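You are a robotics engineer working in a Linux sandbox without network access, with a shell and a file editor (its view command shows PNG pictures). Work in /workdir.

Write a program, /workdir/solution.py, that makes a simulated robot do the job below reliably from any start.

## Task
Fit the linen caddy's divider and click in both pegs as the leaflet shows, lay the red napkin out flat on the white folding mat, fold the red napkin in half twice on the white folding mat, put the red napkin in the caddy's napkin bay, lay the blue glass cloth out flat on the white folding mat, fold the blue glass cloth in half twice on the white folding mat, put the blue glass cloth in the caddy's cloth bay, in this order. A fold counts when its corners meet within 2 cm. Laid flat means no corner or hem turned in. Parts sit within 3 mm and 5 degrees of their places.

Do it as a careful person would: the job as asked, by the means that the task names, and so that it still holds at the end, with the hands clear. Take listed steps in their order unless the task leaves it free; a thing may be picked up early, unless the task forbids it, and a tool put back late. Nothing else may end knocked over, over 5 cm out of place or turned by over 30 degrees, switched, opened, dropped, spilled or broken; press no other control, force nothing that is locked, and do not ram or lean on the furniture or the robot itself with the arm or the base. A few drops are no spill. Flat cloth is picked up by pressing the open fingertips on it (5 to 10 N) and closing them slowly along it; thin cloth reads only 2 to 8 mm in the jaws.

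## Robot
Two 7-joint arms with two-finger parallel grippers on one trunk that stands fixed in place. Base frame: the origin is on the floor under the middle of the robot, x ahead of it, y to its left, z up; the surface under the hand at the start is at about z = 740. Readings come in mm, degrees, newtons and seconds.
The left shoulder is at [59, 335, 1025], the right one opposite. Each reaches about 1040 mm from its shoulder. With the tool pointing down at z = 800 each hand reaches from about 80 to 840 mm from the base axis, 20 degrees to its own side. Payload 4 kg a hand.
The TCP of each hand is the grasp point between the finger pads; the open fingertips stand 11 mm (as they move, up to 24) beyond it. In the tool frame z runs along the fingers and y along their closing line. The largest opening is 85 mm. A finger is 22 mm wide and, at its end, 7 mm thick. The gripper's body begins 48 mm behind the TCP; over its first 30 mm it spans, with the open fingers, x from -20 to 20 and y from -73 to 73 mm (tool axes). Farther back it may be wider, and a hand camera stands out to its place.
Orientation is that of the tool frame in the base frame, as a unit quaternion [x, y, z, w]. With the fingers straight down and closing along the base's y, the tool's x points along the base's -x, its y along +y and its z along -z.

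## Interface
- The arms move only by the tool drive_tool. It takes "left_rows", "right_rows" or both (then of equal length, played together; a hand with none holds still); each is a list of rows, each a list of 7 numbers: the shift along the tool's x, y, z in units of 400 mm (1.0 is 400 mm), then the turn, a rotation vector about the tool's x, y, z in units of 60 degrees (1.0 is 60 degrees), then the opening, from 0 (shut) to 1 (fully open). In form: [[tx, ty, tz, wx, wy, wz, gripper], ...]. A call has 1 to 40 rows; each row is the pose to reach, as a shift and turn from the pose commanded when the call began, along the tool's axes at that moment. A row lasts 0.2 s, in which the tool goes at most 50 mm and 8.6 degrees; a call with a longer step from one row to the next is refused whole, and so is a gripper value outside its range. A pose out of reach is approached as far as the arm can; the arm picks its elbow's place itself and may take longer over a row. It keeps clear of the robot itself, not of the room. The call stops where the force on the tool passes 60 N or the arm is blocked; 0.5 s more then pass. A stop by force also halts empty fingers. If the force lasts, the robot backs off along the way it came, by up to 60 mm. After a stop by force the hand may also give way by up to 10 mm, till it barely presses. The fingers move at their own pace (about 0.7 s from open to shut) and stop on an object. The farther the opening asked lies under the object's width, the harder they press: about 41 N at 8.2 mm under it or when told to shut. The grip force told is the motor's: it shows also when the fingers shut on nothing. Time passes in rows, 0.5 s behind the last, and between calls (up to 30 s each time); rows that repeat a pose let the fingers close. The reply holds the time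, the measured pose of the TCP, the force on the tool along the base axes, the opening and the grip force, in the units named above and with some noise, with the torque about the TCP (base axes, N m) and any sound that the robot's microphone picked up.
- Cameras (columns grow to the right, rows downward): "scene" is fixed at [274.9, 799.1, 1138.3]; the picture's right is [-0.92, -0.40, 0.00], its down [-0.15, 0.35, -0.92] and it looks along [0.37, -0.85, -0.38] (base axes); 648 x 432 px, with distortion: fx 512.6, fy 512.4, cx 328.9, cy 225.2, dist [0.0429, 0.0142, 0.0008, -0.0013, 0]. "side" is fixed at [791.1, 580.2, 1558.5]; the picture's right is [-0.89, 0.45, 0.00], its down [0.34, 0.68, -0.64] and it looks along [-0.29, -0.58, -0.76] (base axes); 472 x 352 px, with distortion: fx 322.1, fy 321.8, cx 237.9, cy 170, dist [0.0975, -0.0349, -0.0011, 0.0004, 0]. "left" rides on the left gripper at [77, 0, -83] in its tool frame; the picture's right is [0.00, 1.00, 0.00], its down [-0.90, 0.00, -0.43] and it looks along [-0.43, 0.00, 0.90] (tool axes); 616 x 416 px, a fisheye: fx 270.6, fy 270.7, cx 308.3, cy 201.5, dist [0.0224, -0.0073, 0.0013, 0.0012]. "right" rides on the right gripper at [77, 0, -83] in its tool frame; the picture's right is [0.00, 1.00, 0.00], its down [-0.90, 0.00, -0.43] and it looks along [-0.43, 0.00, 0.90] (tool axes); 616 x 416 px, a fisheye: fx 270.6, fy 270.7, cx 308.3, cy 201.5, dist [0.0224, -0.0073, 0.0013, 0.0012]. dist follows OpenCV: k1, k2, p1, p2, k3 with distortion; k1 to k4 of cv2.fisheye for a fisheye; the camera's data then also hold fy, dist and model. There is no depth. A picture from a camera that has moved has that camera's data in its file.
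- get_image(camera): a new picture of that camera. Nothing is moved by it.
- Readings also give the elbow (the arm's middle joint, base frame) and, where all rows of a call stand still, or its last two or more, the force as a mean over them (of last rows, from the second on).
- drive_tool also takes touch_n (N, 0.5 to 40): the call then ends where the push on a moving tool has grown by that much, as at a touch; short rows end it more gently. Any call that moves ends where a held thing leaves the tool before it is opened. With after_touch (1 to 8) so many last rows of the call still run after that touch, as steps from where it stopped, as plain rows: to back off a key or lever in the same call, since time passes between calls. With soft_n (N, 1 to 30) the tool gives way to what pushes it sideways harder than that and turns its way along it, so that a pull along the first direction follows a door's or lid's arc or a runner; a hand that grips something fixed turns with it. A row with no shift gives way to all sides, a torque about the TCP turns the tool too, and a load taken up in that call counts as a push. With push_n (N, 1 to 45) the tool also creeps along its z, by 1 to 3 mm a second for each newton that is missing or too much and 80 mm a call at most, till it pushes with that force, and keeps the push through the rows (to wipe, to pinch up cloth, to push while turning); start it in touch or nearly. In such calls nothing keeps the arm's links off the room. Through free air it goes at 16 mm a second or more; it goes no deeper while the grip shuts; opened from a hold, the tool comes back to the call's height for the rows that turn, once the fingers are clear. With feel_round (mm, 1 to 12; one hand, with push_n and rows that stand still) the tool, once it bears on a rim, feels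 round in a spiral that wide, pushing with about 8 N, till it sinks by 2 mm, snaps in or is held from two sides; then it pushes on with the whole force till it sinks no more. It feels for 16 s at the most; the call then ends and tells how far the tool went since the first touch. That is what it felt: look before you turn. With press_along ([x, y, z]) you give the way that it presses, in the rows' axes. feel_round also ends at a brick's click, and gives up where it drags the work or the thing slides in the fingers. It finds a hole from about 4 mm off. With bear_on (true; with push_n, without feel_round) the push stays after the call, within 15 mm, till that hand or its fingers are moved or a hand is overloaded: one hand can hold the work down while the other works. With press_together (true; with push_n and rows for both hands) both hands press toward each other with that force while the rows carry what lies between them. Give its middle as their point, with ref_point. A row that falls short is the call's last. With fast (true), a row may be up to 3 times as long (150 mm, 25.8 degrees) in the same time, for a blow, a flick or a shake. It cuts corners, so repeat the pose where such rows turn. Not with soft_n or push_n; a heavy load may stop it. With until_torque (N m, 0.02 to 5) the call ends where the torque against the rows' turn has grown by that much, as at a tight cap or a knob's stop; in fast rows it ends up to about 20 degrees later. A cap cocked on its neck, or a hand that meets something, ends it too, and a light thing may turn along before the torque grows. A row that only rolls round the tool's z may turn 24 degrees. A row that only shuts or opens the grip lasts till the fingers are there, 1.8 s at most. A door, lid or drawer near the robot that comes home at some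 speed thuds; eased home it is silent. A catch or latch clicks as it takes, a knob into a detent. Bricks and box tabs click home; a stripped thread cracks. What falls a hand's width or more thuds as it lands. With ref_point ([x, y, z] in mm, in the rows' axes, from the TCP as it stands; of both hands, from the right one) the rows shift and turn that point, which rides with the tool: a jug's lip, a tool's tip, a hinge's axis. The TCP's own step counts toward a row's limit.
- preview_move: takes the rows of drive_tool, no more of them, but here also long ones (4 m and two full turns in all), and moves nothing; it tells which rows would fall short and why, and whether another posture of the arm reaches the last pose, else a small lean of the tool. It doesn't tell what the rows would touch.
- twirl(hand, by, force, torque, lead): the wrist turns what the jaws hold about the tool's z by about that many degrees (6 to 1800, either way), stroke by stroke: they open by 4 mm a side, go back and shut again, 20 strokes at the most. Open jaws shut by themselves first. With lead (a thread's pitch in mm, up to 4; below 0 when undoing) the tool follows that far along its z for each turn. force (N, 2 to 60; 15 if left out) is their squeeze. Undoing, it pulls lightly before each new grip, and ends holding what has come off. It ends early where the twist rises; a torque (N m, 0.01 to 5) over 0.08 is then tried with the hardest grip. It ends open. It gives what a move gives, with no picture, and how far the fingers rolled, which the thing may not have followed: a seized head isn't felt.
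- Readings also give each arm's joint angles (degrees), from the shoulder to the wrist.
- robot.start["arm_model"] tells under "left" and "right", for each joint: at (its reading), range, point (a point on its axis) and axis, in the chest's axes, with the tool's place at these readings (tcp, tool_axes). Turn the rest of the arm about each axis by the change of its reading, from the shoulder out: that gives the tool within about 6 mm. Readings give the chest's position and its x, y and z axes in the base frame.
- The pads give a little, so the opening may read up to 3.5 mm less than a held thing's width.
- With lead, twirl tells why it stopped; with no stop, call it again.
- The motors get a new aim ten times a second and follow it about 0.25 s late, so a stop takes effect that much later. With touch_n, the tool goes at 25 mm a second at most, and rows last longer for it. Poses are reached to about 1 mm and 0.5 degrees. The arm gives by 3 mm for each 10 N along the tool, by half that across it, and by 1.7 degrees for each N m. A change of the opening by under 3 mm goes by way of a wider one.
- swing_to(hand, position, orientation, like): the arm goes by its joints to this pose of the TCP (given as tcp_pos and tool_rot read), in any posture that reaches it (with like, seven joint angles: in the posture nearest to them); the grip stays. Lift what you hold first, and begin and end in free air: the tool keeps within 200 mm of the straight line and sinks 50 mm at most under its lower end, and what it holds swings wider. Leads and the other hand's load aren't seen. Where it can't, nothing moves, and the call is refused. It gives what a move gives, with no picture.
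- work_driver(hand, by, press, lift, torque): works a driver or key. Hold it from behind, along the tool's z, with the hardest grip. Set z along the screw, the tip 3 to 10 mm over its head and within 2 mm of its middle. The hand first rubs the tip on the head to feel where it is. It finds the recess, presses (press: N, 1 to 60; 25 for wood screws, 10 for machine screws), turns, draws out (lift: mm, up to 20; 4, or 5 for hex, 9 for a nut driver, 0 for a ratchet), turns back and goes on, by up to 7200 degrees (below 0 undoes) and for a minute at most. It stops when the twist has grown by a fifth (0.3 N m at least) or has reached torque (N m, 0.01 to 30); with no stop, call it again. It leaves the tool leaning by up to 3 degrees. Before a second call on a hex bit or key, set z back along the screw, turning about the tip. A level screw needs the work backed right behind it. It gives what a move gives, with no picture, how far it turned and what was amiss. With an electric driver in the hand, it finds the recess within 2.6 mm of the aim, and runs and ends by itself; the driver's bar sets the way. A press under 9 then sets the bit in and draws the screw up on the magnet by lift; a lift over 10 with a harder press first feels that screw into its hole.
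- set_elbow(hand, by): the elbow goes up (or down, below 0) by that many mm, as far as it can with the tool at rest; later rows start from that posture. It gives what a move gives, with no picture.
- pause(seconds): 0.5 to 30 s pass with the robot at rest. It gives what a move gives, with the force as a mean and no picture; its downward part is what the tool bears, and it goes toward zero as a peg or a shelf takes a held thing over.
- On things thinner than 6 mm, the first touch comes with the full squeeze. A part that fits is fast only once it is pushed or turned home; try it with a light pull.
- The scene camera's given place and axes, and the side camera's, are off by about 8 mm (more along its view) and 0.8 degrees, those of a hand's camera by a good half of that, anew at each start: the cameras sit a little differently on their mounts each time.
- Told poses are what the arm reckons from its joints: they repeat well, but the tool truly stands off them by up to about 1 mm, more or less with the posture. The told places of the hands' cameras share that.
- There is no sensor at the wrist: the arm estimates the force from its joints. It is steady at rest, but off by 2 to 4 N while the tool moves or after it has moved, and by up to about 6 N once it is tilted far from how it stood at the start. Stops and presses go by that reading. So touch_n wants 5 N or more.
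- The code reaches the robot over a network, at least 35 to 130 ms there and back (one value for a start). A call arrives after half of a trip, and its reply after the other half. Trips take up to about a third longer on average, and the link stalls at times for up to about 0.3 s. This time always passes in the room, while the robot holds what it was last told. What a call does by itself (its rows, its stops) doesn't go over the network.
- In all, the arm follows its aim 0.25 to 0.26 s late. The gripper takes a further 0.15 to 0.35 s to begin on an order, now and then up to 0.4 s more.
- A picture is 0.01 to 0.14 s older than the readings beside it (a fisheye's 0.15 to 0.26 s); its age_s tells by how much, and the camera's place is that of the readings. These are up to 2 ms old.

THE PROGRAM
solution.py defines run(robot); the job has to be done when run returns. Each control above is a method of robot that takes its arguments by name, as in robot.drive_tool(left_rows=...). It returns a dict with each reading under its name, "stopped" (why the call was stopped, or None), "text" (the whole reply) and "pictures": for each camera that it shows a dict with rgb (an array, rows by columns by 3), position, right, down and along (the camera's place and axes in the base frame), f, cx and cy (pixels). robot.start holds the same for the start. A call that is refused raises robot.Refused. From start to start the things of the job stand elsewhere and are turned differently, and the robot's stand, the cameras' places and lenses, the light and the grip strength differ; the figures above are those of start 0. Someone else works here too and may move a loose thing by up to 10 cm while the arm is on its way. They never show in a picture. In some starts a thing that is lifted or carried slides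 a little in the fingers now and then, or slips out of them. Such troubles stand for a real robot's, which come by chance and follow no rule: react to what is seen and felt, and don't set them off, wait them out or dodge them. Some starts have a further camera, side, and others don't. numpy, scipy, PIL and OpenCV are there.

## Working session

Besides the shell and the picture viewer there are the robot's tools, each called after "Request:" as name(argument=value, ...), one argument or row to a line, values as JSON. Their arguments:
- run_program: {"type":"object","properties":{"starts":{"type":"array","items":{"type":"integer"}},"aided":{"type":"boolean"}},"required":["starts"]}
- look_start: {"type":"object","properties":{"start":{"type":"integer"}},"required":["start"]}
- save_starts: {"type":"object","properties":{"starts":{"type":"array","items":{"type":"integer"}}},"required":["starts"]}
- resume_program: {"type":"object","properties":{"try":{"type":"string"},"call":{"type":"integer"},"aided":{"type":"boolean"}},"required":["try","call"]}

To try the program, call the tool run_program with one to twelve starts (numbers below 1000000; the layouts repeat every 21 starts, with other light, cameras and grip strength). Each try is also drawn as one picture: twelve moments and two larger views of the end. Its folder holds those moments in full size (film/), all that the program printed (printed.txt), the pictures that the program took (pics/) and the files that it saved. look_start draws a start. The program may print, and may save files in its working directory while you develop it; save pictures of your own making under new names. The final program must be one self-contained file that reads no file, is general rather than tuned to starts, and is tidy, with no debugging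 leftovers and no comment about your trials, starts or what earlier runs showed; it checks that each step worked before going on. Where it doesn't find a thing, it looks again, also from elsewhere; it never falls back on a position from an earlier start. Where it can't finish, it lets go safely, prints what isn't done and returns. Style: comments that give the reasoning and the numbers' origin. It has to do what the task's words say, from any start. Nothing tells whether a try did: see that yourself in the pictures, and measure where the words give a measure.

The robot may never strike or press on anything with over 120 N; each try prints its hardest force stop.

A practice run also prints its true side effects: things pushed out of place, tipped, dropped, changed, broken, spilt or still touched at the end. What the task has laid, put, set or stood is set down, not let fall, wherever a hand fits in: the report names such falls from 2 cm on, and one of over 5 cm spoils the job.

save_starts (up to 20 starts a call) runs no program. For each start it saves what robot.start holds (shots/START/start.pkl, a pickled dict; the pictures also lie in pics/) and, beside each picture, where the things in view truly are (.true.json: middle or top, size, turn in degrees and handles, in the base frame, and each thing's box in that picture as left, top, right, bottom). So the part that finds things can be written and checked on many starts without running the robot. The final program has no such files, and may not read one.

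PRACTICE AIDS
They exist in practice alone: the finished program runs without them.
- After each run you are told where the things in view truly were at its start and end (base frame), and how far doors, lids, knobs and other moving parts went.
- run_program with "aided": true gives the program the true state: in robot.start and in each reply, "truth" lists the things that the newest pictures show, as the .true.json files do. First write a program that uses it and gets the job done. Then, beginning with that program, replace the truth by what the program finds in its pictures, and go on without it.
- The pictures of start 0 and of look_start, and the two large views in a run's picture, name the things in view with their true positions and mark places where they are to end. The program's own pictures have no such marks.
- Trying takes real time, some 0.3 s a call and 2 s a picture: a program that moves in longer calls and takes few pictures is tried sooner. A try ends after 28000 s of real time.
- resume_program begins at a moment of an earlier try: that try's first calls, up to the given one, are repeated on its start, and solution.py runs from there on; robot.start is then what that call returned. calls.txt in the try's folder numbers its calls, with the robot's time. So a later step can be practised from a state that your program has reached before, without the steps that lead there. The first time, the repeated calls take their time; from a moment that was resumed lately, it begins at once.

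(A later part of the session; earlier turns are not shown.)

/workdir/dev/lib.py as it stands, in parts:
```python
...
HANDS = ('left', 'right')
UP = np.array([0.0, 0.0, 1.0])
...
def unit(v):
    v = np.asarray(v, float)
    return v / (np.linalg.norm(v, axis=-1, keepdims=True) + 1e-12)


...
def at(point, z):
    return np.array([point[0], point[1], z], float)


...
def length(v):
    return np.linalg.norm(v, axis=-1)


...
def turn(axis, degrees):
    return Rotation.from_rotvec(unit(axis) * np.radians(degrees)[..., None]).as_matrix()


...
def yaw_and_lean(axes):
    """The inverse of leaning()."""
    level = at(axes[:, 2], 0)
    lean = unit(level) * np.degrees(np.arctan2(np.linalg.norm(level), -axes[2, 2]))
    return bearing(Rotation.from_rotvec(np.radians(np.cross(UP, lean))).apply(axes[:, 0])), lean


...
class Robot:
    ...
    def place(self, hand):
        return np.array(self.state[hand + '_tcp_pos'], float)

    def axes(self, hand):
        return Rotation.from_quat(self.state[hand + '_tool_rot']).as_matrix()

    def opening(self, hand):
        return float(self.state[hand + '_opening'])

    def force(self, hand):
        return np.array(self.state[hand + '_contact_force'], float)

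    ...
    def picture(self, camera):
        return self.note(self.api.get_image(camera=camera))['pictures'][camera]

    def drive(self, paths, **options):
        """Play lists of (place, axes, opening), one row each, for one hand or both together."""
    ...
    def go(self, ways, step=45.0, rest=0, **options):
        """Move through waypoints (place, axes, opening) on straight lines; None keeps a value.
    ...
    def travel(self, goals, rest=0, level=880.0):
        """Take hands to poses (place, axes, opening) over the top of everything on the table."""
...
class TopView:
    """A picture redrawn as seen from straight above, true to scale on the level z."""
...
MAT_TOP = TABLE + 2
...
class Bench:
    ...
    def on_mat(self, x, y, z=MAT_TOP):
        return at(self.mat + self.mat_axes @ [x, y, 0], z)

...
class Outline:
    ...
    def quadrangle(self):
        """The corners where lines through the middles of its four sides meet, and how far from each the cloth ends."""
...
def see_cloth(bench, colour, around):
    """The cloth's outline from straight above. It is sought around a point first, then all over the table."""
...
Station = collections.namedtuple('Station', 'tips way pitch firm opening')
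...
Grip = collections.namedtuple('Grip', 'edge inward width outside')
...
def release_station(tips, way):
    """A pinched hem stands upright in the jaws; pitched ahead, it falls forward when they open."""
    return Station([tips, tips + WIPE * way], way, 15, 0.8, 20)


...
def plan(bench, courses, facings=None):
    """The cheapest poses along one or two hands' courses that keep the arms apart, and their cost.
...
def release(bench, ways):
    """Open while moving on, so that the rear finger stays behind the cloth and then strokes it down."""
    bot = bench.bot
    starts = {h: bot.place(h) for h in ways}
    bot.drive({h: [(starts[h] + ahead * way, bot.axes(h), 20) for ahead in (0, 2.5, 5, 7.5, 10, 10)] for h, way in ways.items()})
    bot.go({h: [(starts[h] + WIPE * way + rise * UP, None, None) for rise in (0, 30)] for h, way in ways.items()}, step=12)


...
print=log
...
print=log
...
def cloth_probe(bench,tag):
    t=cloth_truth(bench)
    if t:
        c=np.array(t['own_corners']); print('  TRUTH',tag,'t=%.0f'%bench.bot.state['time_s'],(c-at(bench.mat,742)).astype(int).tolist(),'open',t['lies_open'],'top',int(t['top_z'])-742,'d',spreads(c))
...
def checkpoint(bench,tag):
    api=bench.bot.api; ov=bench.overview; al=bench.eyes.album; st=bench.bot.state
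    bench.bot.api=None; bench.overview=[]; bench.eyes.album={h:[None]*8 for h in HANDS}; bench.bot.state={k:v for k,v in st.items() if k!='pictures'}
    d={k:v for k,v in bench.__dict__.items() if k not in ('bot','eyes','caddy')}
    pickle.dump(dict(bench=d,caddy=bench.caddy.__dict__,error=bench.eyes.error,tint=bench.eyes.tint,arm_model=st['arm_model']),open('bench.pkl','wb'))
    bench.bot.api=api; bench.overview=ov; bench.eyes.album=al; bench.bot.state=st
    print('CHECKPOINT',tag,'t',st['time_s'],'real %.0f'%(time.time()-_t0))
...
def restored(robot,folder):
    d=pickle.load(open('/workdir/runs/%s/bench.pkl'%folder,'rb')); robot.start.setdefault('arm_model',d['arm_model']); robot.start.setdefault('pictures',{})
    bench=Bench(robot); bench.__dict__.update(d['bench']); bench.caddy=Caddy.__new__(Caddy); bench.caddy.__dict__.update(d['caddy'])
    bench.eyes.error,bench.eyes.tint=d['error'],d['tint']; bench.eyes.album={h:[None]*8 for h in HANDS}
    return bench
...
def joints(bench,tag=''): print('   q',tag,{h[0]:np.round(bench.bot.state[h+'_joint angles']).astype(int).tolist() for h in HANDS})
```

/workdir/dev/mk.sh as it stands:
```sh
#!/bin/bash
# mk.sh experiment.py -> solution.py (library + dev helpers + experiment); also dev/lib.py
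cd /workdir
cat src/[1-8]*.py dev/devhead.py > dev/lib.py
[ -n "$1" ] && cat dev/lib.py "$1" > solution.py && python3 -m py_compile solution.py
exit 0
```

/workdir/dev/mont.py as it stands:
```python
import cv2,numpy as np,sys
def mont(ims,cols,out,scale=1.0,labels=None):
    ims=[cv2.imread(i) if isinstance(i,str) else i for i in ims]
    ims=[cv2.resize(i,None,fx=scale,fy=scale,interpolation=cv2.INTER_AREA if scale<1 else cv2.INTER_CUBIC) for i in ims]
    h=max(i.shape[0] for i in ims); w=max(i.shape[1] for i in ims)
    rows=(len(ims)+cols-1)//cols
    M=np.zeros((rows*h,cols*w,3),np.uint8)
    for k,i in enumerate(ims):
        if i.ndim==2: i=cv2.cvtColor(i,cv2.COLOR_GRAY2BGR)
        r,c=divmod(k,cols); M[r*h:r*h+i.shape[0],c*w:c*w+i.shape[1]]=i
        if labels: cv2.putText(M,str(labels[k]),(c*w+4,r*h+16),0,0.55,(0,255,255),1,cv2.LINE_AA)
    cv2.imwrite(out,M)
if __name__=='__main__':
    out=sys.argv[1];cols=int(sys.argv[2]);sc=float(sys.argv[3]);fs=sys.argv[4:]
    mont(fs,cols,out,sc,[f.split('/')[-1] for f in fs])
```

View /workdir/view/a.png

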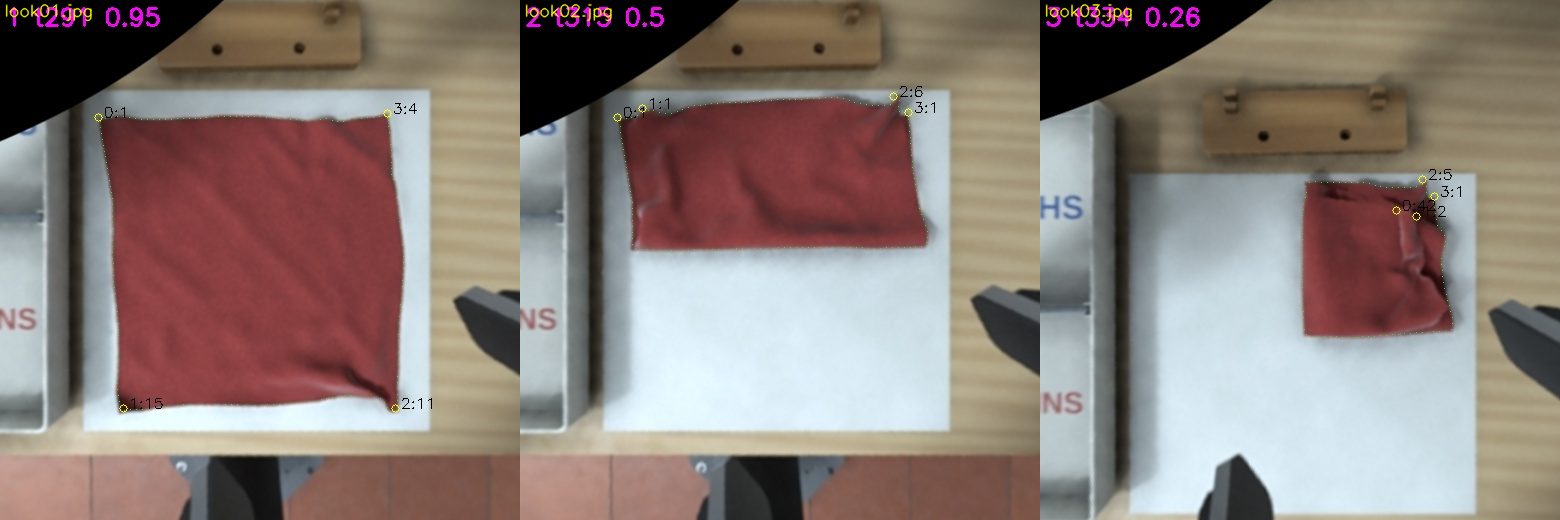

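```bash
cd /workdir
cat > dev/e27.py <<'EOF'
def pinch2(bench, grips, poses, force=8, share=0.0):
    bot = bench.bot
    bot.travel({h: (poses[h][0] + 35 * UP, poses[h][1], grip.width) for h, grip in grips.items()})
    bot.go({h: [(poses[h][0] + rise * UP, poses[h][1], None) for rise in (14, 5)] for h in grips}, step=30, rest=1)
    shares = np.r_[0, 0, np.linspace(0, 1, 12), 1]
    bot.drive({h: [(bot.place(h) + (grip.width / 2 * s * share + 0.3 * (k % 2)) * grip.inward, bot.axes(h), grip.width * (1 - s))
                    for k, s in enumerate(shares)] for h, grip in grips.items()}, push_n=force)
    print('  pinched', {h[0]: (bot.opening(h), round(float(length(yaw_and_lean(bot.axes(h))[1]))), round(bot.force(h)[2].item())) for h in grips}, bot.state['stopped'])

def mid_fold(bench, outline, way, inset, width, end, turnby=0, force=8):
    bot = bench.bot
    c = outline.quadrangle()[0]
    mids = (c + np.roll(c, 1, 0)) / 2
    k = int(np.argmin([abs(unit(mids[k] - mids[k + 2]) @ way) for k in (0, 1)]))
    a, b = mids[k], mids[k + 2]
    hang = length(mids[k + 1] - mids[k - 1]) / 2 - width / 2
    u = unit(b - a); w = np.cross(UP, u); w = w * np.sign(w @ way)
    pts = [a + inset * u, b - inset * u]
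    span = length(pts[0] - pts[1]); mid = (a + b) / 2
    opts = []
    for order in (pts, pts[::-1]):
        courses, grips = {}, {}
        for h, p in zip(HANDS, order):
            grips[h] = Grip(p - width / 2 * w, w, width, 0)
            R = turn(UP, turnby); w2 = R @ w; off = R @ (p - mid)
            courses[h] = [Station([at(p, MAT_TOP)], w, 0, 4, width), Station([at(p, MAT_TOP + hang * 0.6)], w, 0, 0.3, 0), Station([at(p, MAT_TOP + hang + 30)], w, 0, 0.1, 0)] + [
                Station([at(end + off - back * w2, MAT_TOP + rise)], w2, 5, 0.1, 0) for back, rise in ((190, hang + 30), (180, hang + 5), (100, hang - 35), (40, 40))] + [release_station(at(end + off, MAT_TOP + 7), w2)]
        away = {h: (1 if np.cross(w, p - mid)[2] > 0 else -1,) for h, p in zip(HANDS, order)}
        cost, poses = plan(bench, courses, away)
        opts.append((cost, grips, poses, w2))
    print('costs', [o[0] for o in opts])
    cost, grips, poses, w2 = min(opts, key=lambda o: o[0])
    pinch2(bench, grips, {h: poses[h][0] for h in HANDS}, force); cloth_probe(bench, 'pinched'); joints(bench)
    bot.go({h: poses[h][1:3] for h in HANDS}, step=25, rest=1); bot.picture('scene'); cloth_probe(bench, 'hanging')
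    bot.go({h: poses[h][3:] for h in HANDS}, step=25, rest=1); bot.picture('scene'); cloth_probe(bench, 'down'); joints(bench)
    release(bench, {h: w2 for h in HANDS})
    return w2

def run(robot):
    bench=restored(robot,'029_start2'); bot=bench.bot; bench.colour=colour='red'; bot.picture('right')
    x,y,_=bench.mat_axes.T
    o=see_cloth(bench,colour,bench.mat)
    mid_fold(bench,o,-x,35,40,bench.on_mat(-55,0)); o=see_cloth(bench,colour,bench.mat); checkpoint(bench,'once')
    mid_fold(bench,o,y,28,50,bench.on_mat(0,70),force=10); o=see_cloth(bench,colour,bench.mat); checkpoint(bench,'twice')
EOF
dev/mk.sh dev/e27.py
```

```text
(no output)
```

Request:
resume_program(
  try="029_start2",
  call=121,
  aided=true,
)

```text
start 2: the program ran to its end; ended at 355 s after 27 calls; force stops 0; side effects: none; picture: runs/032_start2/film.png
truly, at the start (base frame, mm): caddy divider middle [738.0, -37.0, 779.0], turned -89.0 degrees; red marker peg middle [790.0, 111.0, 754.0], turned -141.0 degrees; blue marker peg middle [710.0, 88.0, 754.0], turned 102.0 degrees; red napkin middle [448.0, -328.0, 759.0], its own corners [[470.0, -340.0, 741.0], [372.0, -248.0, 741.0], [367.0, -292.0, 741.0], [442.0, -377.0, 741.0]], 25% lying open; white folding mat top [497.0, -35.0, 742.0], turned 90.0 degrees; caddy's napkin bay top [439.0, 253.0, 744.0], turned 90.0 degrees; blue glass cloth middle [591.0, -462.0, 762.0], its own corners [[521.0, -461.0, 743.0], [560.0, -524.0, 741.0], [642.0, -514.0, 741.0], [577.0, -440.0, 741.0]], 23% lying open; caddy's cloth bay top [635.0, 253.0, 744.0], turned 90.0 degrees; descaler carton middle [439.0, 540.0, 749.0], turned -4.0 degrees; brown mailer right inner wall middle [462.0, 652.0, 741.0], turned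 to 0.0 degrees (shut 90.0, open 0.0); brown mailer right wall top middle [462.0, 689.0, 741.0], turned to 0.0 degrees (shut 90.0, open 0.0); test strip case middle [564.0, 545.0, 748.0], turned 5.0 degrees; brown mailer right outer wall middle [462.0, 727.0, 741.0], turned to -0.0 degrees (shut 90.0, open 0.0); brown mailer right front ear middle [375.0, 741.0, 741.0], turned to -0.0 degrees (shut 90.0, open 0.0); brown mailer right back ear middle [549.0, 741.0, 741.0], turned to 0.0 degrees (shut 90.0, open 0.0); brown mailer right lid wing middle [637.0, 747.0, 741.0], turned to 0.0 degrees (shut 90.0, open 0.0)
truly, at the end (base frame, mm): caddy divider middle [538.0, 253.0, 769.0], turned -90.0 degrees; red marker peg middle [437.0, 364.0, 786.0], turned -166.0 degrees; blue marker peg middle [637.0, 364.0, 786.0], turned 176.0 degrees; red napkin middle [482.0, -40.0, 751.0], its own corners [[595.0, -78.0, 743.0], [470.0, -80.0, 743.0], [527.0, -114.0, 743.0], [568.0, -75.0, 749.0]], 30% lying open; white folding mat top [497.0, -35.0, 742.0], turned 90.0 degrees; caddy's napkin bay top [439.0, 253.0, 744.0], turned 90.0 degrees; blue glass cloth middle [591.0, -462.0, 762.0], its own corners [[521.0, -461.0, 743.0], [560.0, -524.0, 741.0], [642.0, -514.0, 741.0], [577.0, -440.0, 741.0]], 23% lying open; caddy's cloth bay top [635.0, 253.0, 744.0], turned 90.0 degrees; descaler carton middle [439.0, 540.0, 749.0], turned -4.0 degrees; brown mailer right inner wall middle [462.0, 652.0, 741.0], turned to 0.0 degrees (shut 90.0, open 0.0); test strip case middle [564.0, 545.0, 748.0], turned 5.0 degrees; brown mailer right wall top middle [462.0, 689.0, 741.0], turned to 0.0 degrees (shut 90.0, open 0.0); brown mailer right outer wall middle [462.0, 727.0, 741.0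], turned to -0.0 degrees (shut 90.0, open 0.0); brown mailer right front ear middle [375.0, 741.0, 741.0], turned to -0.0 degrees (shut 90.0, open 0.0); parts holder middle [718.0, -37.0, 754.0], turned -89.0 degrees; brown mailer right back ear middle [549.0, 741.0, 741.0], turned to 0.0 degrees (shut 90.0, open 0.0)
truly, parts that move: brown mailer right inner wall turns from 90 (shut) to 0 (open) degrees: 0 at the start, 0 to 0 on the way, 0 at the end; brown mailer right wall top turns from 90 (shut) to 0 (open) degrees: 0 at the start, 0 to 0 on the way, 0 at the end; brown mailer right outer wall turns from 90 (shut) to 0 (open) degrees: -0 at the start, -0 to -0 on the way, -0 at the end; brown mailer right front ear turns from 90 (shut) to 0 (open) degrees: -0 at the start, -0 to -0 on the way, -0 at the end; brown mailer right back ear turns from 90 (shut) to 0 (open) degrees: 0 at the start, 0 to 0 on the way, 0 at the end; brown mailer right lid wing turns from 90 (shut) to 0 (open) degrees: 0 at the start, 0 to 0 on the way, 0 at the end
```

```bash
cd /workdir; d=$(ls -d runs/* | tail -1); echo $d; cat $d/log.txt; python3 dev/mont.py view/a.png 4 0.75 $d/look0*.jpg $d/pics/*scene.png
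```

```text
runs/032_start2
LOOK 1 red area 0.96 box [295.  302.5] whole True
  TRUTH  t=283 [[141, 160, 1], [-135, 125, 15], [-149, -136, 11], [145, -128, 4]] open 0.95 top 16 d [279, 262, 295, 289, 415, 378]
costs [np.float64(12.648992234048507), np.float64(238.14460714719576)]
  pinched {'l': (1.8, 0, 7), 'r': (1.8, 0, 8)} None
  TRUTH pinched t=297 [[127, 161, 1], [-120, 125, 15], [-132, -143, 11], [124, -134, 4]] open 0.89 top 15 d [250, 269, 257, 296, 400, 357]
   q  {'l': [22, 47, -13, 93, 15, 41, -134], 'r': [45, 48, 34, 101, -37, 44, -81]}
  TRUTH hanging t=299 [[7, 154, 11], [-13, 135, 26], [-24, -126, 2], [9, -130, 25]] open 0.1 top 159 d [32, 263, 41, 285, 282, 266]
  TRUTH down t=304 [[76, 154, 1], [68, 141, 0], [92, -131, 1], [66, -138, 5]] open 0.49 top 20 d [15, 274, 27, 293, 286, 280]
   q  {'l': [38, 38, -2, 113, 22, 22, -150], 'r': [51, 40, 32, 118, -41, 26, -79]}
LOOK 2 red area 0.51 box [157.5 299.5] whole True
  TRUTH  t=313 [[76, 154, 1], [68, 141, 0], [92, -131, 1], [67, -138, 6]] open 0.51 top 13 d [15, 274, 26, 293, 286, 280]
CHECKPOINT once t 313.1 real 68
costs [np.float64(18.841760707318574), np.float64(6.348105077972656)]
  pinched {'l': (2.4, 3, 10), 'r': (3.1, 13, 11)} None
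  TRUTH pinched t=335 [[84, 128, 5], [62, 144, 1], [85, -132, 1], [67, -117, 9]] open 0.45 top 33 d [27, 277, 24, 246, 261, 262]
   q  {'l': [32, 59, -6, 63, 2, 60, -42], 'r': [38, 41, -4, 108, 25, 22, 122]}
  TRUTH hanging t=337 [[89, 23, 19], [4, 60, 1], [44, -49, 1], [64, -34, 31]] open 0.16 top 162 d [94, 117, 39, 64, 87, 116]
  TRUTH down t=341 [[96, -40, 1], [-28, -42, 1], [28, -76, 1], [68, -37, 8]] open 0.28 top 51 d [125, 66, 56, 29, 76, 97]
   q  {'l': [14, 51, -15, 85, -6, 42, -23], 'r': [53, 50, -2, 86, 27, 50, 114]}
LOOK 3 red area 0.30 box [190.4 171.8] whole True
  TRUTH  t=355 [[96, -40, 1], [-28, -42, 1], [28, -76, 1], [69, -37, 7]] open 0.3 top 50 d [125, 66, 56, 27, 76, 98]
CHECKPOINT twice t 355.0 real 161
```

View /workdir/view/a.png

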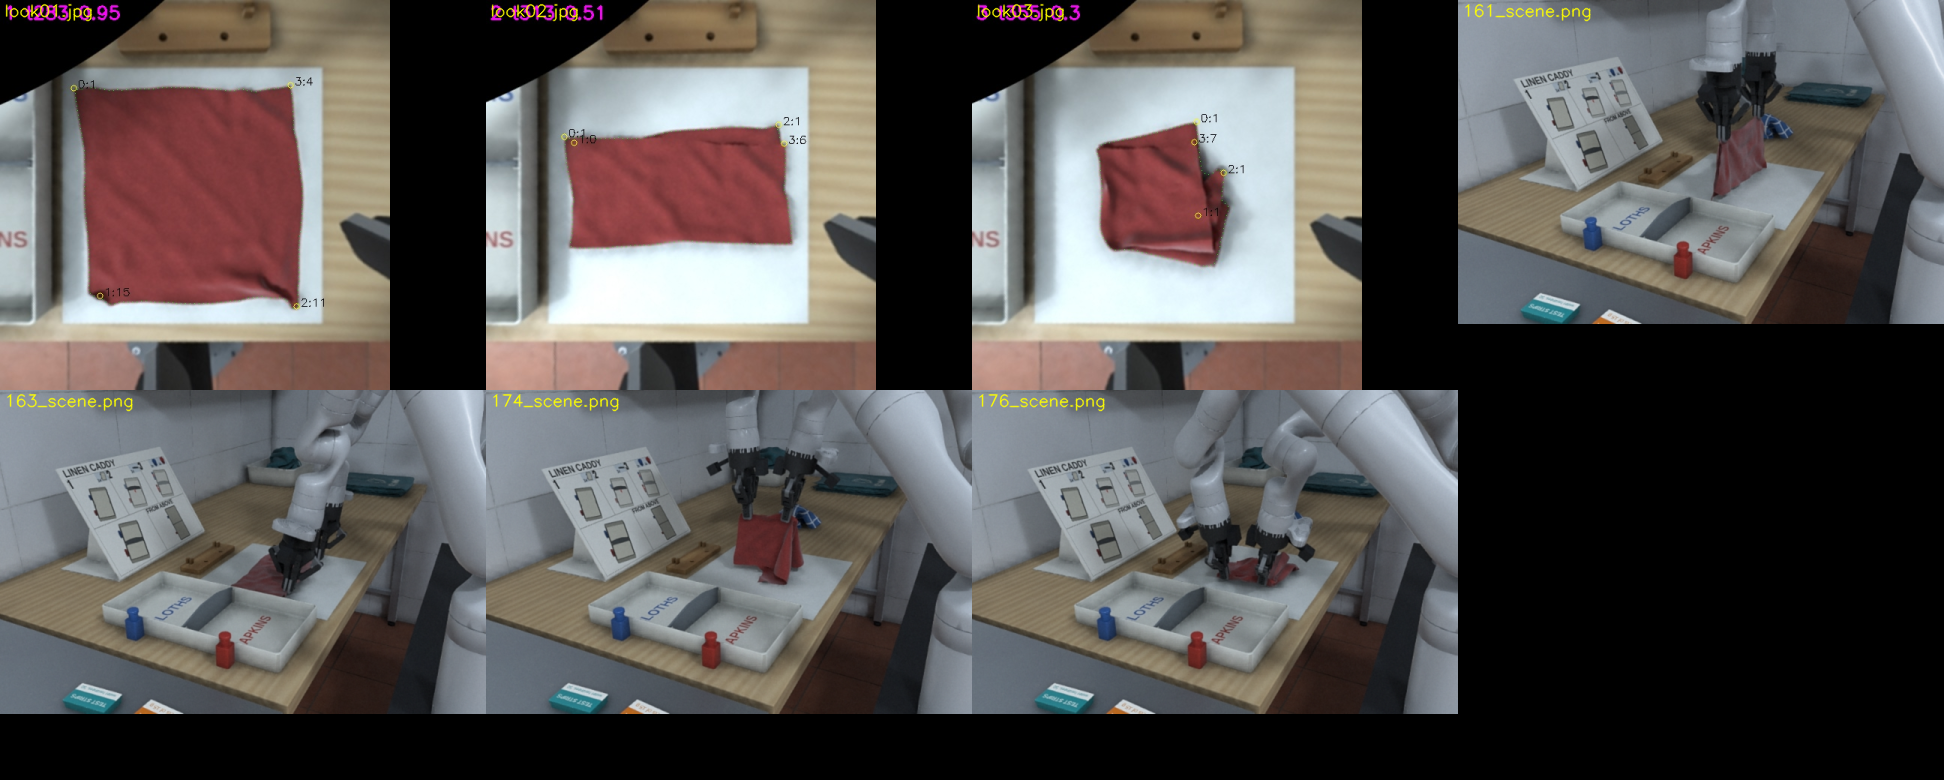

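```bash
cd /workdir; cat > dev/t3.py <<'EOF'
import sys,pickle; sys.path.insert(0,'/workdir/dev')
from lib import *
from mont import mont
ims=[]
for f in sys.argv[1:]:
    d=pickle.load(open(f,'rb')); cam=d['cam']
    v=TopView(cam,d['mat'],175,744,0.5); im=v.rgb[::-1,::-1].astype(np.float32)
    g=im[...,0] if d['colour']=='red' else im[...,2]
    g=cv2.GaussianBlur(g,(0,0),2); m=np.median(g[200:400,200:500])
    ims.append(np.clip((g/m-0.7)/0.55*255,0,255).astype(np.uint8))
mont(ims,3,'/workdir/view/a.png',0.9)
EOF
python3 dev/t3.py runs/032_start2/look01.pkl runs/032_start2/look02.pkl runs/031_start2/look02.pkl
```

```text
(no output)
```

View /workdir/view/a.png

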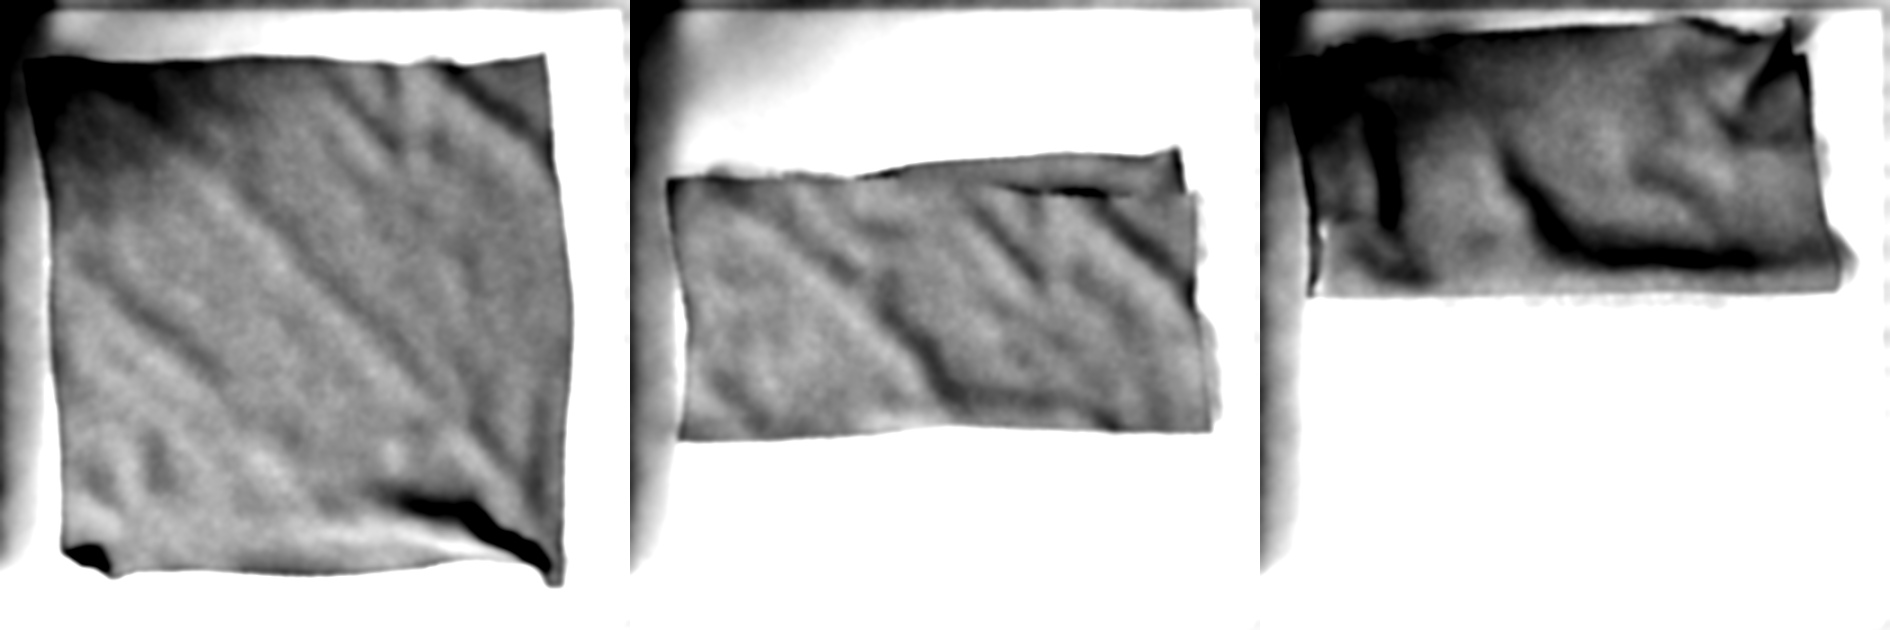

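```bash
cd /workdir; grep -A1 LOOK runs/029_start*/log.txt runs/030*/log.txt | grep -E "LOOK|TRUTH" | paste - - | sed 's/runs\///g; s/log.txt[-:]//g' | awk '{print}' | grep -E "open 0\.(9|8[7-9])" | cut -c1-230
```

```text
029_start11/LOOK 6 red area 0.96 box [293.8 282.5] whole False	029_start11/  TRUTH  t=255 [[-118, -133, 19], [144, -107, 1], [149, 148, 1], [-122, 128, 24]] open 0.87 top 27 d [264, 256, 273, 262, 389, 357]
029_start11/LOOK 7 red area 0.96 box [293.9 283.4] whole True	029_start11/  TRUTH  t=258 [[-118, -133, 19], [144, -107, 1], [149, 148, 1], [-122, 128, 24]] open 0.87 top 27 d [264, 256, 273, 262, 389, 357]
029_start11/LOOK 8 red area 0.96 box [290.4 297.8] whole True	029_start11/  TRUTH  t=283 [[-136, -148, 14], [138, -125, 1], [146, 126, 12], [-134, 112, 3]] open 0.89 top 29 d [276, 252, 281, 261, 394, 362]
029_start11/LOOK 9 red area 0.96 box [289.9 297.8] whole True	029_start11/  TRUTH  t=304 [[-136, -148, 14], [138, -125, 1], [146, 126, 12], [-134, 112, 3]] open 0.89 top 29 d [276, 252, 281, 261, 394, 362]
029_start11/LOOK 10 red area 0.96 box [288.1 300.1] whole True	029_start11/  TRUTH  t=321 [[-136, -148, 14], [138, -125, 1], [146, 126, 12], [-134, 112, 3]] open 0.89 top 29 d [276, 252, 281, 261, 394, 362]
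029_start11/LOOK 11 red area 0.96 box [288.2 300. ] whole True	029_start11/  TRUTH  t=338 [[-136, -148, 14], [138, -125, 1], [146, 126, 12], [-134, 112, 3]] open 0.89 top 29 d [276, 252, 281, 261, 394, 362]
029_start2/LOOK 6 red area 1.03 box [295.9 303. ] whole False	029_start2/  TRUTH  t=278 [[141, 160, 1], [-135, 125, 15], [-149, -136, 11], [145, -128, 4]] open 0.95 top 16 d [279, 262, 295, 289, 415, 378]
029_start2/LOOK 7 red area 1.03 box [295.9 303.2] whole True	029_start2/  TRUTH  t=281 [[141, 160, 1], [-135, 125, 15], [-149, -136, 11], [145, -128, 4]] open 0.95 top 16 d [279, 262, 295, 289, 415, 378]
029_start2/LOOK 9 red area 0.96 box [286.9 289.9] whole True	029_start2/  TRUTH  t=336 [[-117, 147, 1], [-111, -128, 20], [161, -112, 9], [78, 148, 3]] open 0.88 top 21 d [276, 273, 273, 196, 381, 336]
029_start2/LOOK 10 red area 0.96 box [287.1 289.8] whole True	029_start2/  TRUTH  t=351 [[-117, 147, 1], [-111, -128, 20], [161, -112, 9], [78, 148, 3]] open 0.88 top 21 d [276, 273, 273, 196, 381, 336]
029_start5/LOOK 8 red area 1.08 box [296.7 310. ] whole False	029_start5/  TRUTH  t=304 [[-148, 139, 1], [-140, -137, 18], [133, -168, 9], [140, 102, 1]] open 0.98 top 18 d [277, 275, 271, 291, 417, 369]
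029_start5/LOOK 9 red area 1.08 box [296.5 309.1] whole True	029_start5/  TRUTH  t=306 [[-148, 139, 1], [-140, -137, 18], [133, -168, 9], [140, 102, 1]] open 0.98 top 18 d [277, 275, 271, 291, 417, 369]
029_start5/LOOK 12 red area 0.98 box [299.1 286.1] whole False	029_start5/  TRUTH  t=380 [[122, 142, 3], [84, -125, 1], [-162, -127, 5], [-158, 132, 14]] open 0.9 top 22 d [270, 247, 260, 281, 392, 354]
029_start5/LOOK 13 red area 0.99 box [295.9 291.3] whole False	029_start5/  TRUTH  t=383 [[122, 142, 3], [84, -125, 1], [-162, -127, 5], [-158, 132, 14]] open 0.9 top 22 d [270, 247, 260, 281, 392, 354]
029_start5/LOOK 14 red area 0.99 box [296.5 291.2] whole False	029_start5/  TRUTH  t=386 [[122, 142, 3], [84, -125, 1], [-162, -127, 5], [-158, 132, 14]] open 0.9 top 22 d [270, 247, 260, 281, 392, 354]
```

```bash
cd /workdir; python3 dev/t3.py runs/029_start11/look07.pkl runs/029_start11/look08.pkl runs/029_start2/look09.pkl runs/029_start5/look09.pkl runs/029_start5/look13.pkl  runs/030_start2/look01.pkl; python3 -c "
import cv2; i=cv2.imread('view/a.png'); cv2.imwrite('view/a.png',cv2.resize(i,None,fx=0.75,fy=0.75,interpolation=cv2.INTER_AREA))"; grep -h "own corners" -o -E "blue glass cloth middle[^;]*" runs/01[5-9]*/printed.txt 2>/dev/null | head -3; ls runs | head -40 | tr '\n' ' '
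```

```text
003_start0 004_start0 005_start18 005_start2 006_start0 006_start18 006_start2 007_start18 008_start18 009_start18 010_start18 010_start2 011_start2 012_start2 013_start2 014_start2 015_start2 016_start2 017_start2 018_start2 019_start2 020_start2 021_start2 022_start2 023_start0 024_start1 024_start11 024_start14 024_start15 024_start16 024_start5 025_start0 025_start11 026_start0 026_start10 026_start12 026_start3 026_start4 026_start6 026_start7 Traceback (most recent call last):
  File "/workdir/dev/t3.py", line 6, in <module>
    d=pickle.load(open(f,'rb')); cam=d['cam']
                  ~~~~^^^^^^^^
FileNotFoundError: [Errno 2] No such file or directory: 'runs/030_start2/look01.pkl'
```

View /workdir/view/a.png

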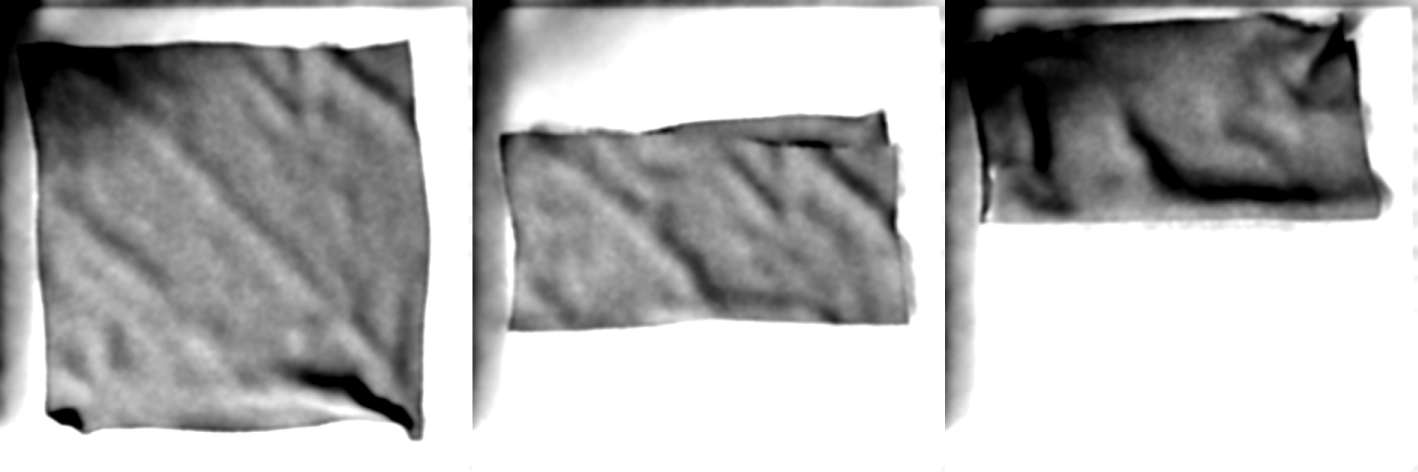

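```bash
cd /workdir; python3 dev/t3.py runs/029_start11/look07.pkl runs/029_start11/look08.pkl runs/029_start2/look09.pkl runs/029_start5/look09.pkl runs/029_start5/look13.pkl; python3 -c "
import cv2; i=cv2.imread('view/a.png'); cv2.imwrite('view/a.png',cv2.resize(i,None,fx=0.75,fy=0.75,interpolation=cv2.INTER_AREA))"; for d in 015 016 017 018 019 020 021 022; do echo == $d; head -c 1500 runs/${d}_start2/log.txt | grep -E "\[\[" | head -3 | cut -c1-200; done
```

```text
== 015
 t=114.5 ([[647, 106, 752], [637, -159, 753], [334, -166, 753], [345, 96, 750]], 0.98, 755.0)
 t=127.0 ([[633, 105, 743], [623, -159, 752], [341, -167, 752], [356, 99, 749]], 0.96, 758.0)
over t=131.5 ([[374, 96, 745], [363, -166, 754], [342, -167, 751], [356, 98, 749]], 0.5, 767.0)
== 016
 t=114.5 ([[647, 106, 752], [637, -159, 753], [334, -166, 753], [345, 96, 750]], 0.98, 755.0)
 t=126.2 ([[646, 104, 761], [635, -146, 759], [335, -167, 752], [346, 96, 749]], 0.96, 761.0)
over t=130.7 ([[372, 81, 785], [400, -135, 759], [335, -167, 752], [346, 96, 749]], 0.5, 785.0)
== 017
 t=136.4 ([[347, 93, 749], [339, -160, 749], [335, -167, 752], [346, 96, 749]], 0.52, 766.0)
 t=142.3 ([[347, 93, 749], [353, -156, 751], [356, -166, 744], [346, 96, 749]], 0.48, 769.0)
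over t=146.5 ([[348, 90, 766], [349, 60, 772], [353, 41, 773], [346, 96, 749]], 0.28, 780.0)
== 018
 t=114.5 ([[647, 106, 752], [637, -159, 753], [334, -166, 753], [345, 96, 750]], 0.98, 755.0)
 t=124.1 ([[646, 106, 753], [618, -141, 760], [347, -153, 761], [344, 93, 749]], 0.88, 762.0)
over t=128.0 ([[646, 108, 747], [623, 65, 764], [360, 84, 771], [344, 93, 749]], 0.45, 771.0)
== 019
 t=114.5 ([[647, 106, 752], [637, -159, 753], [334, -166, 753], [345, 96, 750]], 0.98, 755.0)
 t=123.6 ([[647, 106, 753], [622, -135, 771], [355, -131, 781], [344, 96, 749]], 0.89, 781.0)
over t=127.7 ([[647, 107, 747], [628, 72, 772], [362, 92, 753], [345, 96, 749]], 0.49, 772.0)
== 020
 t=177.3 ([[347, 130, 746], [333, 107, 749], [341, 116, 745], [347, 122, 749]], 0.24, 770.0)
hang t=180.3 ([[408, 129, 821], [399, 98, 802], [421, 104, 805], [417, 104, 798]], 0.09, 953.0)
above t=183.7 ([[711, 291, 824], [683, 311, 807], [692, 290, 809], [696, 290, 804]], 0.09, 959.0)
== 021
 t=178.3 ([[357, 105, 756], [341, 93, 759], [355, 105, 757], [361, 106, 755]], 0.24, 770.0)
hang t=181.3 ([[344, 57, 936], [331, 42, 941], [339, 56, 941], [361, 69, 930]], 0.11, 961.0)
above t=184.3 ([[575, 228, 941], [563, 213, 945], [570, 226, 945], [593, 240, 935]], 0.1, 966.0)
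== 022
 t=174.7 ([[382, 122, 775], [370, 99, 751], [368, 107, 750], [366, 109, 755]], 0.23, 775.0)
hang t=177.7 ([[403, 123, 955], [397, 99, 932], [396, 108, 926], [392, 112, 930]], 0.07, 955.0)
above t=181.2 ([[678, 326, 953], [677, 302, 930], [678, 311, 924], [673, 315, 927]], 0.08, 953.0)
```

View /workdir/view/a.png

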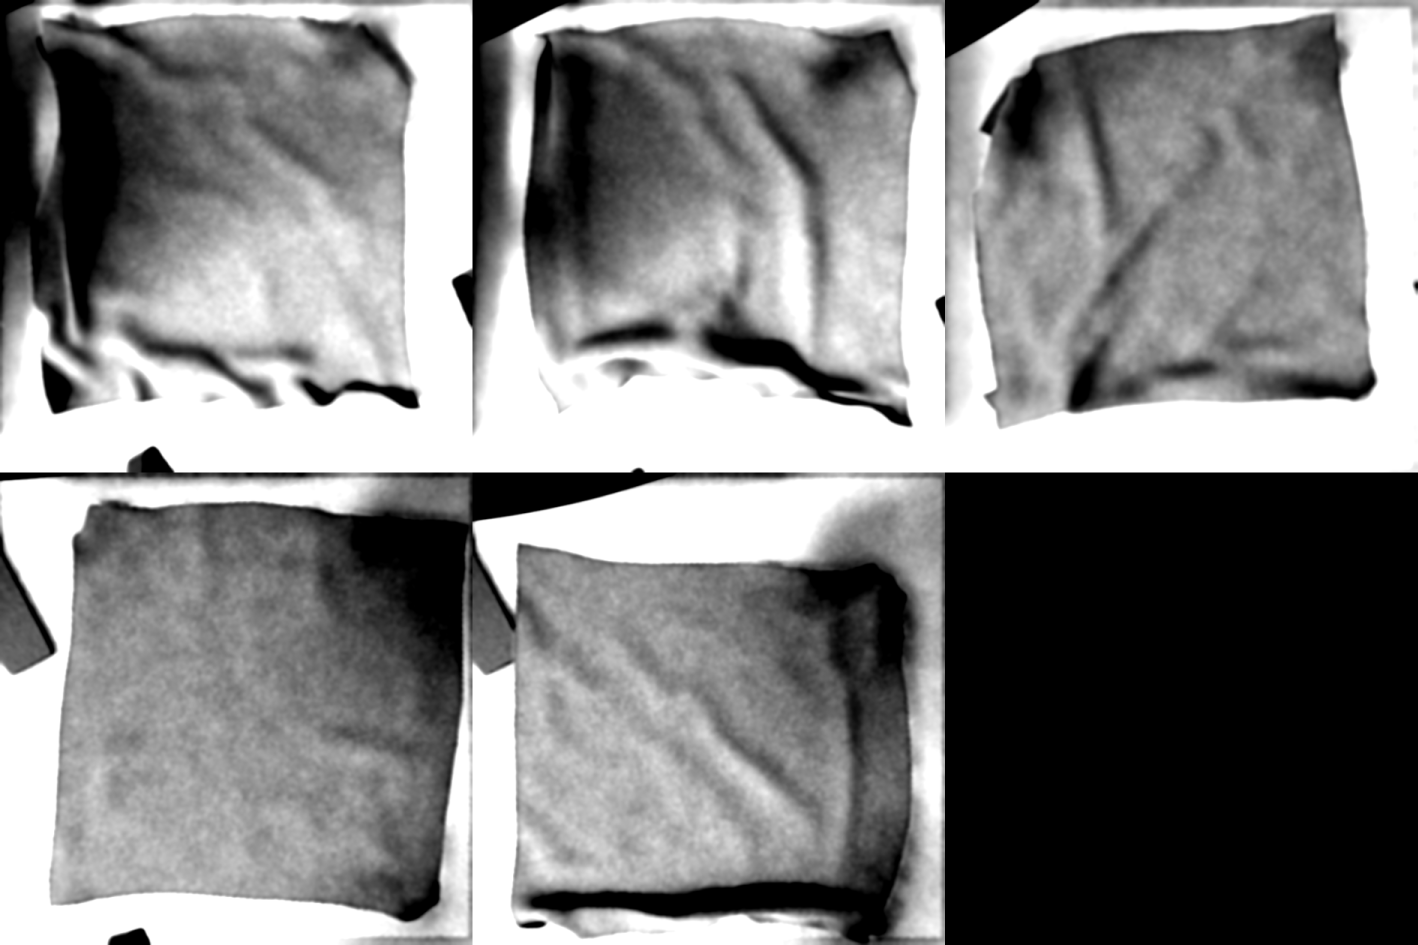

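```bash
cd /workdir; cat dev/e25.py; cat runs/030_start2/log.txt | cut -c1-220; ls runs/030_start2/pics/*.png | tr '\n' ' '; python3 dev/mont.py view/a.png 3 1.0 $(ls runs/030_start2/pics/*.png | head -6)
```

```text
def stroke(bench,h,a,b,height=3.5,pitch=0,push=None,step=12):
    bot=bench.bot; way=unit(at(b-a,0))
    cost,poses=plan(bench,{h:[Station([at(a,MAT_TOP+height),at(b,MAT_TOP+height)],way,pitch,0.9,0)]}); p,R,_=poses[h][0]
    bot.travel({h:(p+25*UP,R,0)},level=800); bot.move(h,p,step=15,rest=1); z=bot.tips(h)[2]
    bot.move(h,p+at(b-a,0),step=step); f=bot.force(h); bot.move(h,bot.place(h)+30*UP)
    return 'z %.1f F %s'%(z,f)
def closeup(bench,h,p):
    bench.bot.travel({h:bench.bot.viewing(h,at(p,742),150,yaws=[0,30,-30],back=60)},rest=2); bench.bot.picture(h)
def run(robot):
    bench=restored(robot,'029_start2'); bot=bench.bot; bench.colour='red'; bot.picture('right'); joints(bench); cloth_probe(bench,'start')
    c=own(bench); mid=c.mean(0)
    for k in (2,1):
        u=unit(at(c[k]-mid,0)); closeup(bench,'right',c[k]); print(stroke(bench,'right',c[k]-45*u,c[k]+30*u)); cloth_probe(bench,'stroked %d'%k); closeup(bench,'right',c[k])
    # pinch variants on the far right corner
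    h='right'
    for width,out in ((30,8),(40,8),(24,8),(34,2)):
        c=own(bench); k=3; u=unit(at(mid-c[k],0)); grip=Grip(c[k],u,width,out)
        cost,poses=plan(bench,{h:[pinch_station(bench,grip)]})
        try: pinch(bench,{h:grip},{h:poses[h][0]})
        except Setback as e: print(e)
        d=own(bench)[k]-bot.tips(h); print((width,out),'corner in jaws: along %.0f up %.0f; tips moved in %.0f'%(d@u,d[2],(bot.tips(h)-c[k])@u)); 
        p=bot.place(h); bot.move(h,p+40*UP); d=own(bench)[k]-bot.tips(h); print('   lifted along %.0f up %.0f'%(d@u,d[2]),bot.opening(h)); bot.picture(h)
        bot.move(h,p+6*UP-3*u,step=12)
        try: release(bench,[h],-u)
        except Setback as e: print(e); bot.move(h,p+40*UP,opening=30)
        d=own(bench)[k]-c[k]; print('   released: moved in %.0f up %.0f'%(d@u,own(bench)[k][2]-742)); closeup(bench,h,c[k])
    cloth_probe(bench,'end')
   q  {'l': [-44, 5, -13, 106, -1, 59, 11], 'r': [45, 17, 14, 103, -6, 46, 6]}
  TRUTH start t=281 [[141, 160, 1], [-135, 125, 15], [-149, -136, 11], [145, -128, 4]] open 0.95 top 16 d [279, 262, 295, 289, 415, 378]
SHORT ['row 11 (row 11: joint 4 at its end (1 is at the shoulder); short by 4.0 mm and 4.0 degrees)']
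travel: a pose is out of reach
SHORT ['row 8 (row 8: joint 4 at its end (1 is at the shoulder); short by 4.0 mm and 7.0 degrees)']
travel: a pose is out of reach
z 745.6 F [-0.3 -0.6  0. ]
  TRUTH stroked 2 t=309 [[141, 160, 1], [-135, 125, 15], [-151, -139, 7], [145, -128, 4]] open 0.96 top 15 d [279, 265, 297, 289, 419, 378]
SHORT ['row 16 (row 16: joint 4, 7 at its end (1 is at the shoulder); short by 3.0 mm and 7.0 degrees)']
travel: a pose is out of reach
SHORT ["row 10 (row 10: the arm would meet the robot's body; short by 14.0 mm and 2.0 degrees)"]
travel: a pose is out of reach
z 745.7 F [-0.4  0.2  0. ]
  TRUTH stroked 1 t=339 [[141, 160, 1], [-147, 133, 15], [-151, -139, 7], [145, -128, 4]] open 0.96 top 15 d [290, 273, 297, 289, 419, 393]
  pinched {'r': (0.3, 4, 6)} None
the fingers missed the cloth
(30, 8) corner in jaws: along -0 up 4; tips moved in 18
   lifted along -0 up 4 0.3
the cloth slid from the fingers
   released: moved in 4 up 7
  pinched {'r': (1.8, 4, 6)} None
(40, 8) corner in jaws: along -0 up 12; tips moved in 28
   lifted along -1 up 11 1.8
   released: moved in 5 up 8
  pinched {'r': (1.8, 4, 6)} None
(24, 8) corner in jaws: along -1 up 11; tips moved in 13
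   lifted along -1 up 12 1.8
   released: moved in -5 up 13
  pinched {'r': (1.8, 0, 7)} None
(34, 2) corner in jaws: along 0 up 20; tips moved in 30
   lifted along -0 up 20 1.8
   released: moved in -3 up 7
  TRUTH end t=428 [[141, 160, 1], [-147, 133, 15], [-148, -142, 8], [146, -126, 7]] open 0.97 top 15 d [290, 276, 295, 287, 419, 392]
runs/030_start2/pics/151_right.png runs/030_start2/pics/152_right.png runs/030_start2/pics/157_right.png runs/030_start2/pics/169_right.png runs/030_start2/pics/173_right.png runs/030_start2/pics/180_right.png runs/030_start2/pics/185_right.png runs/030_start2/pics/190_right.png runs/030_start2/pics/195_right.png runs/030_start2/pics/201_right.png runs/030_start2/pics/206_right.png runs/030_start2/pics/212_right.png runs/030_start2/pics/217_right.png runs/030_start2/pics/223_right.png 
```

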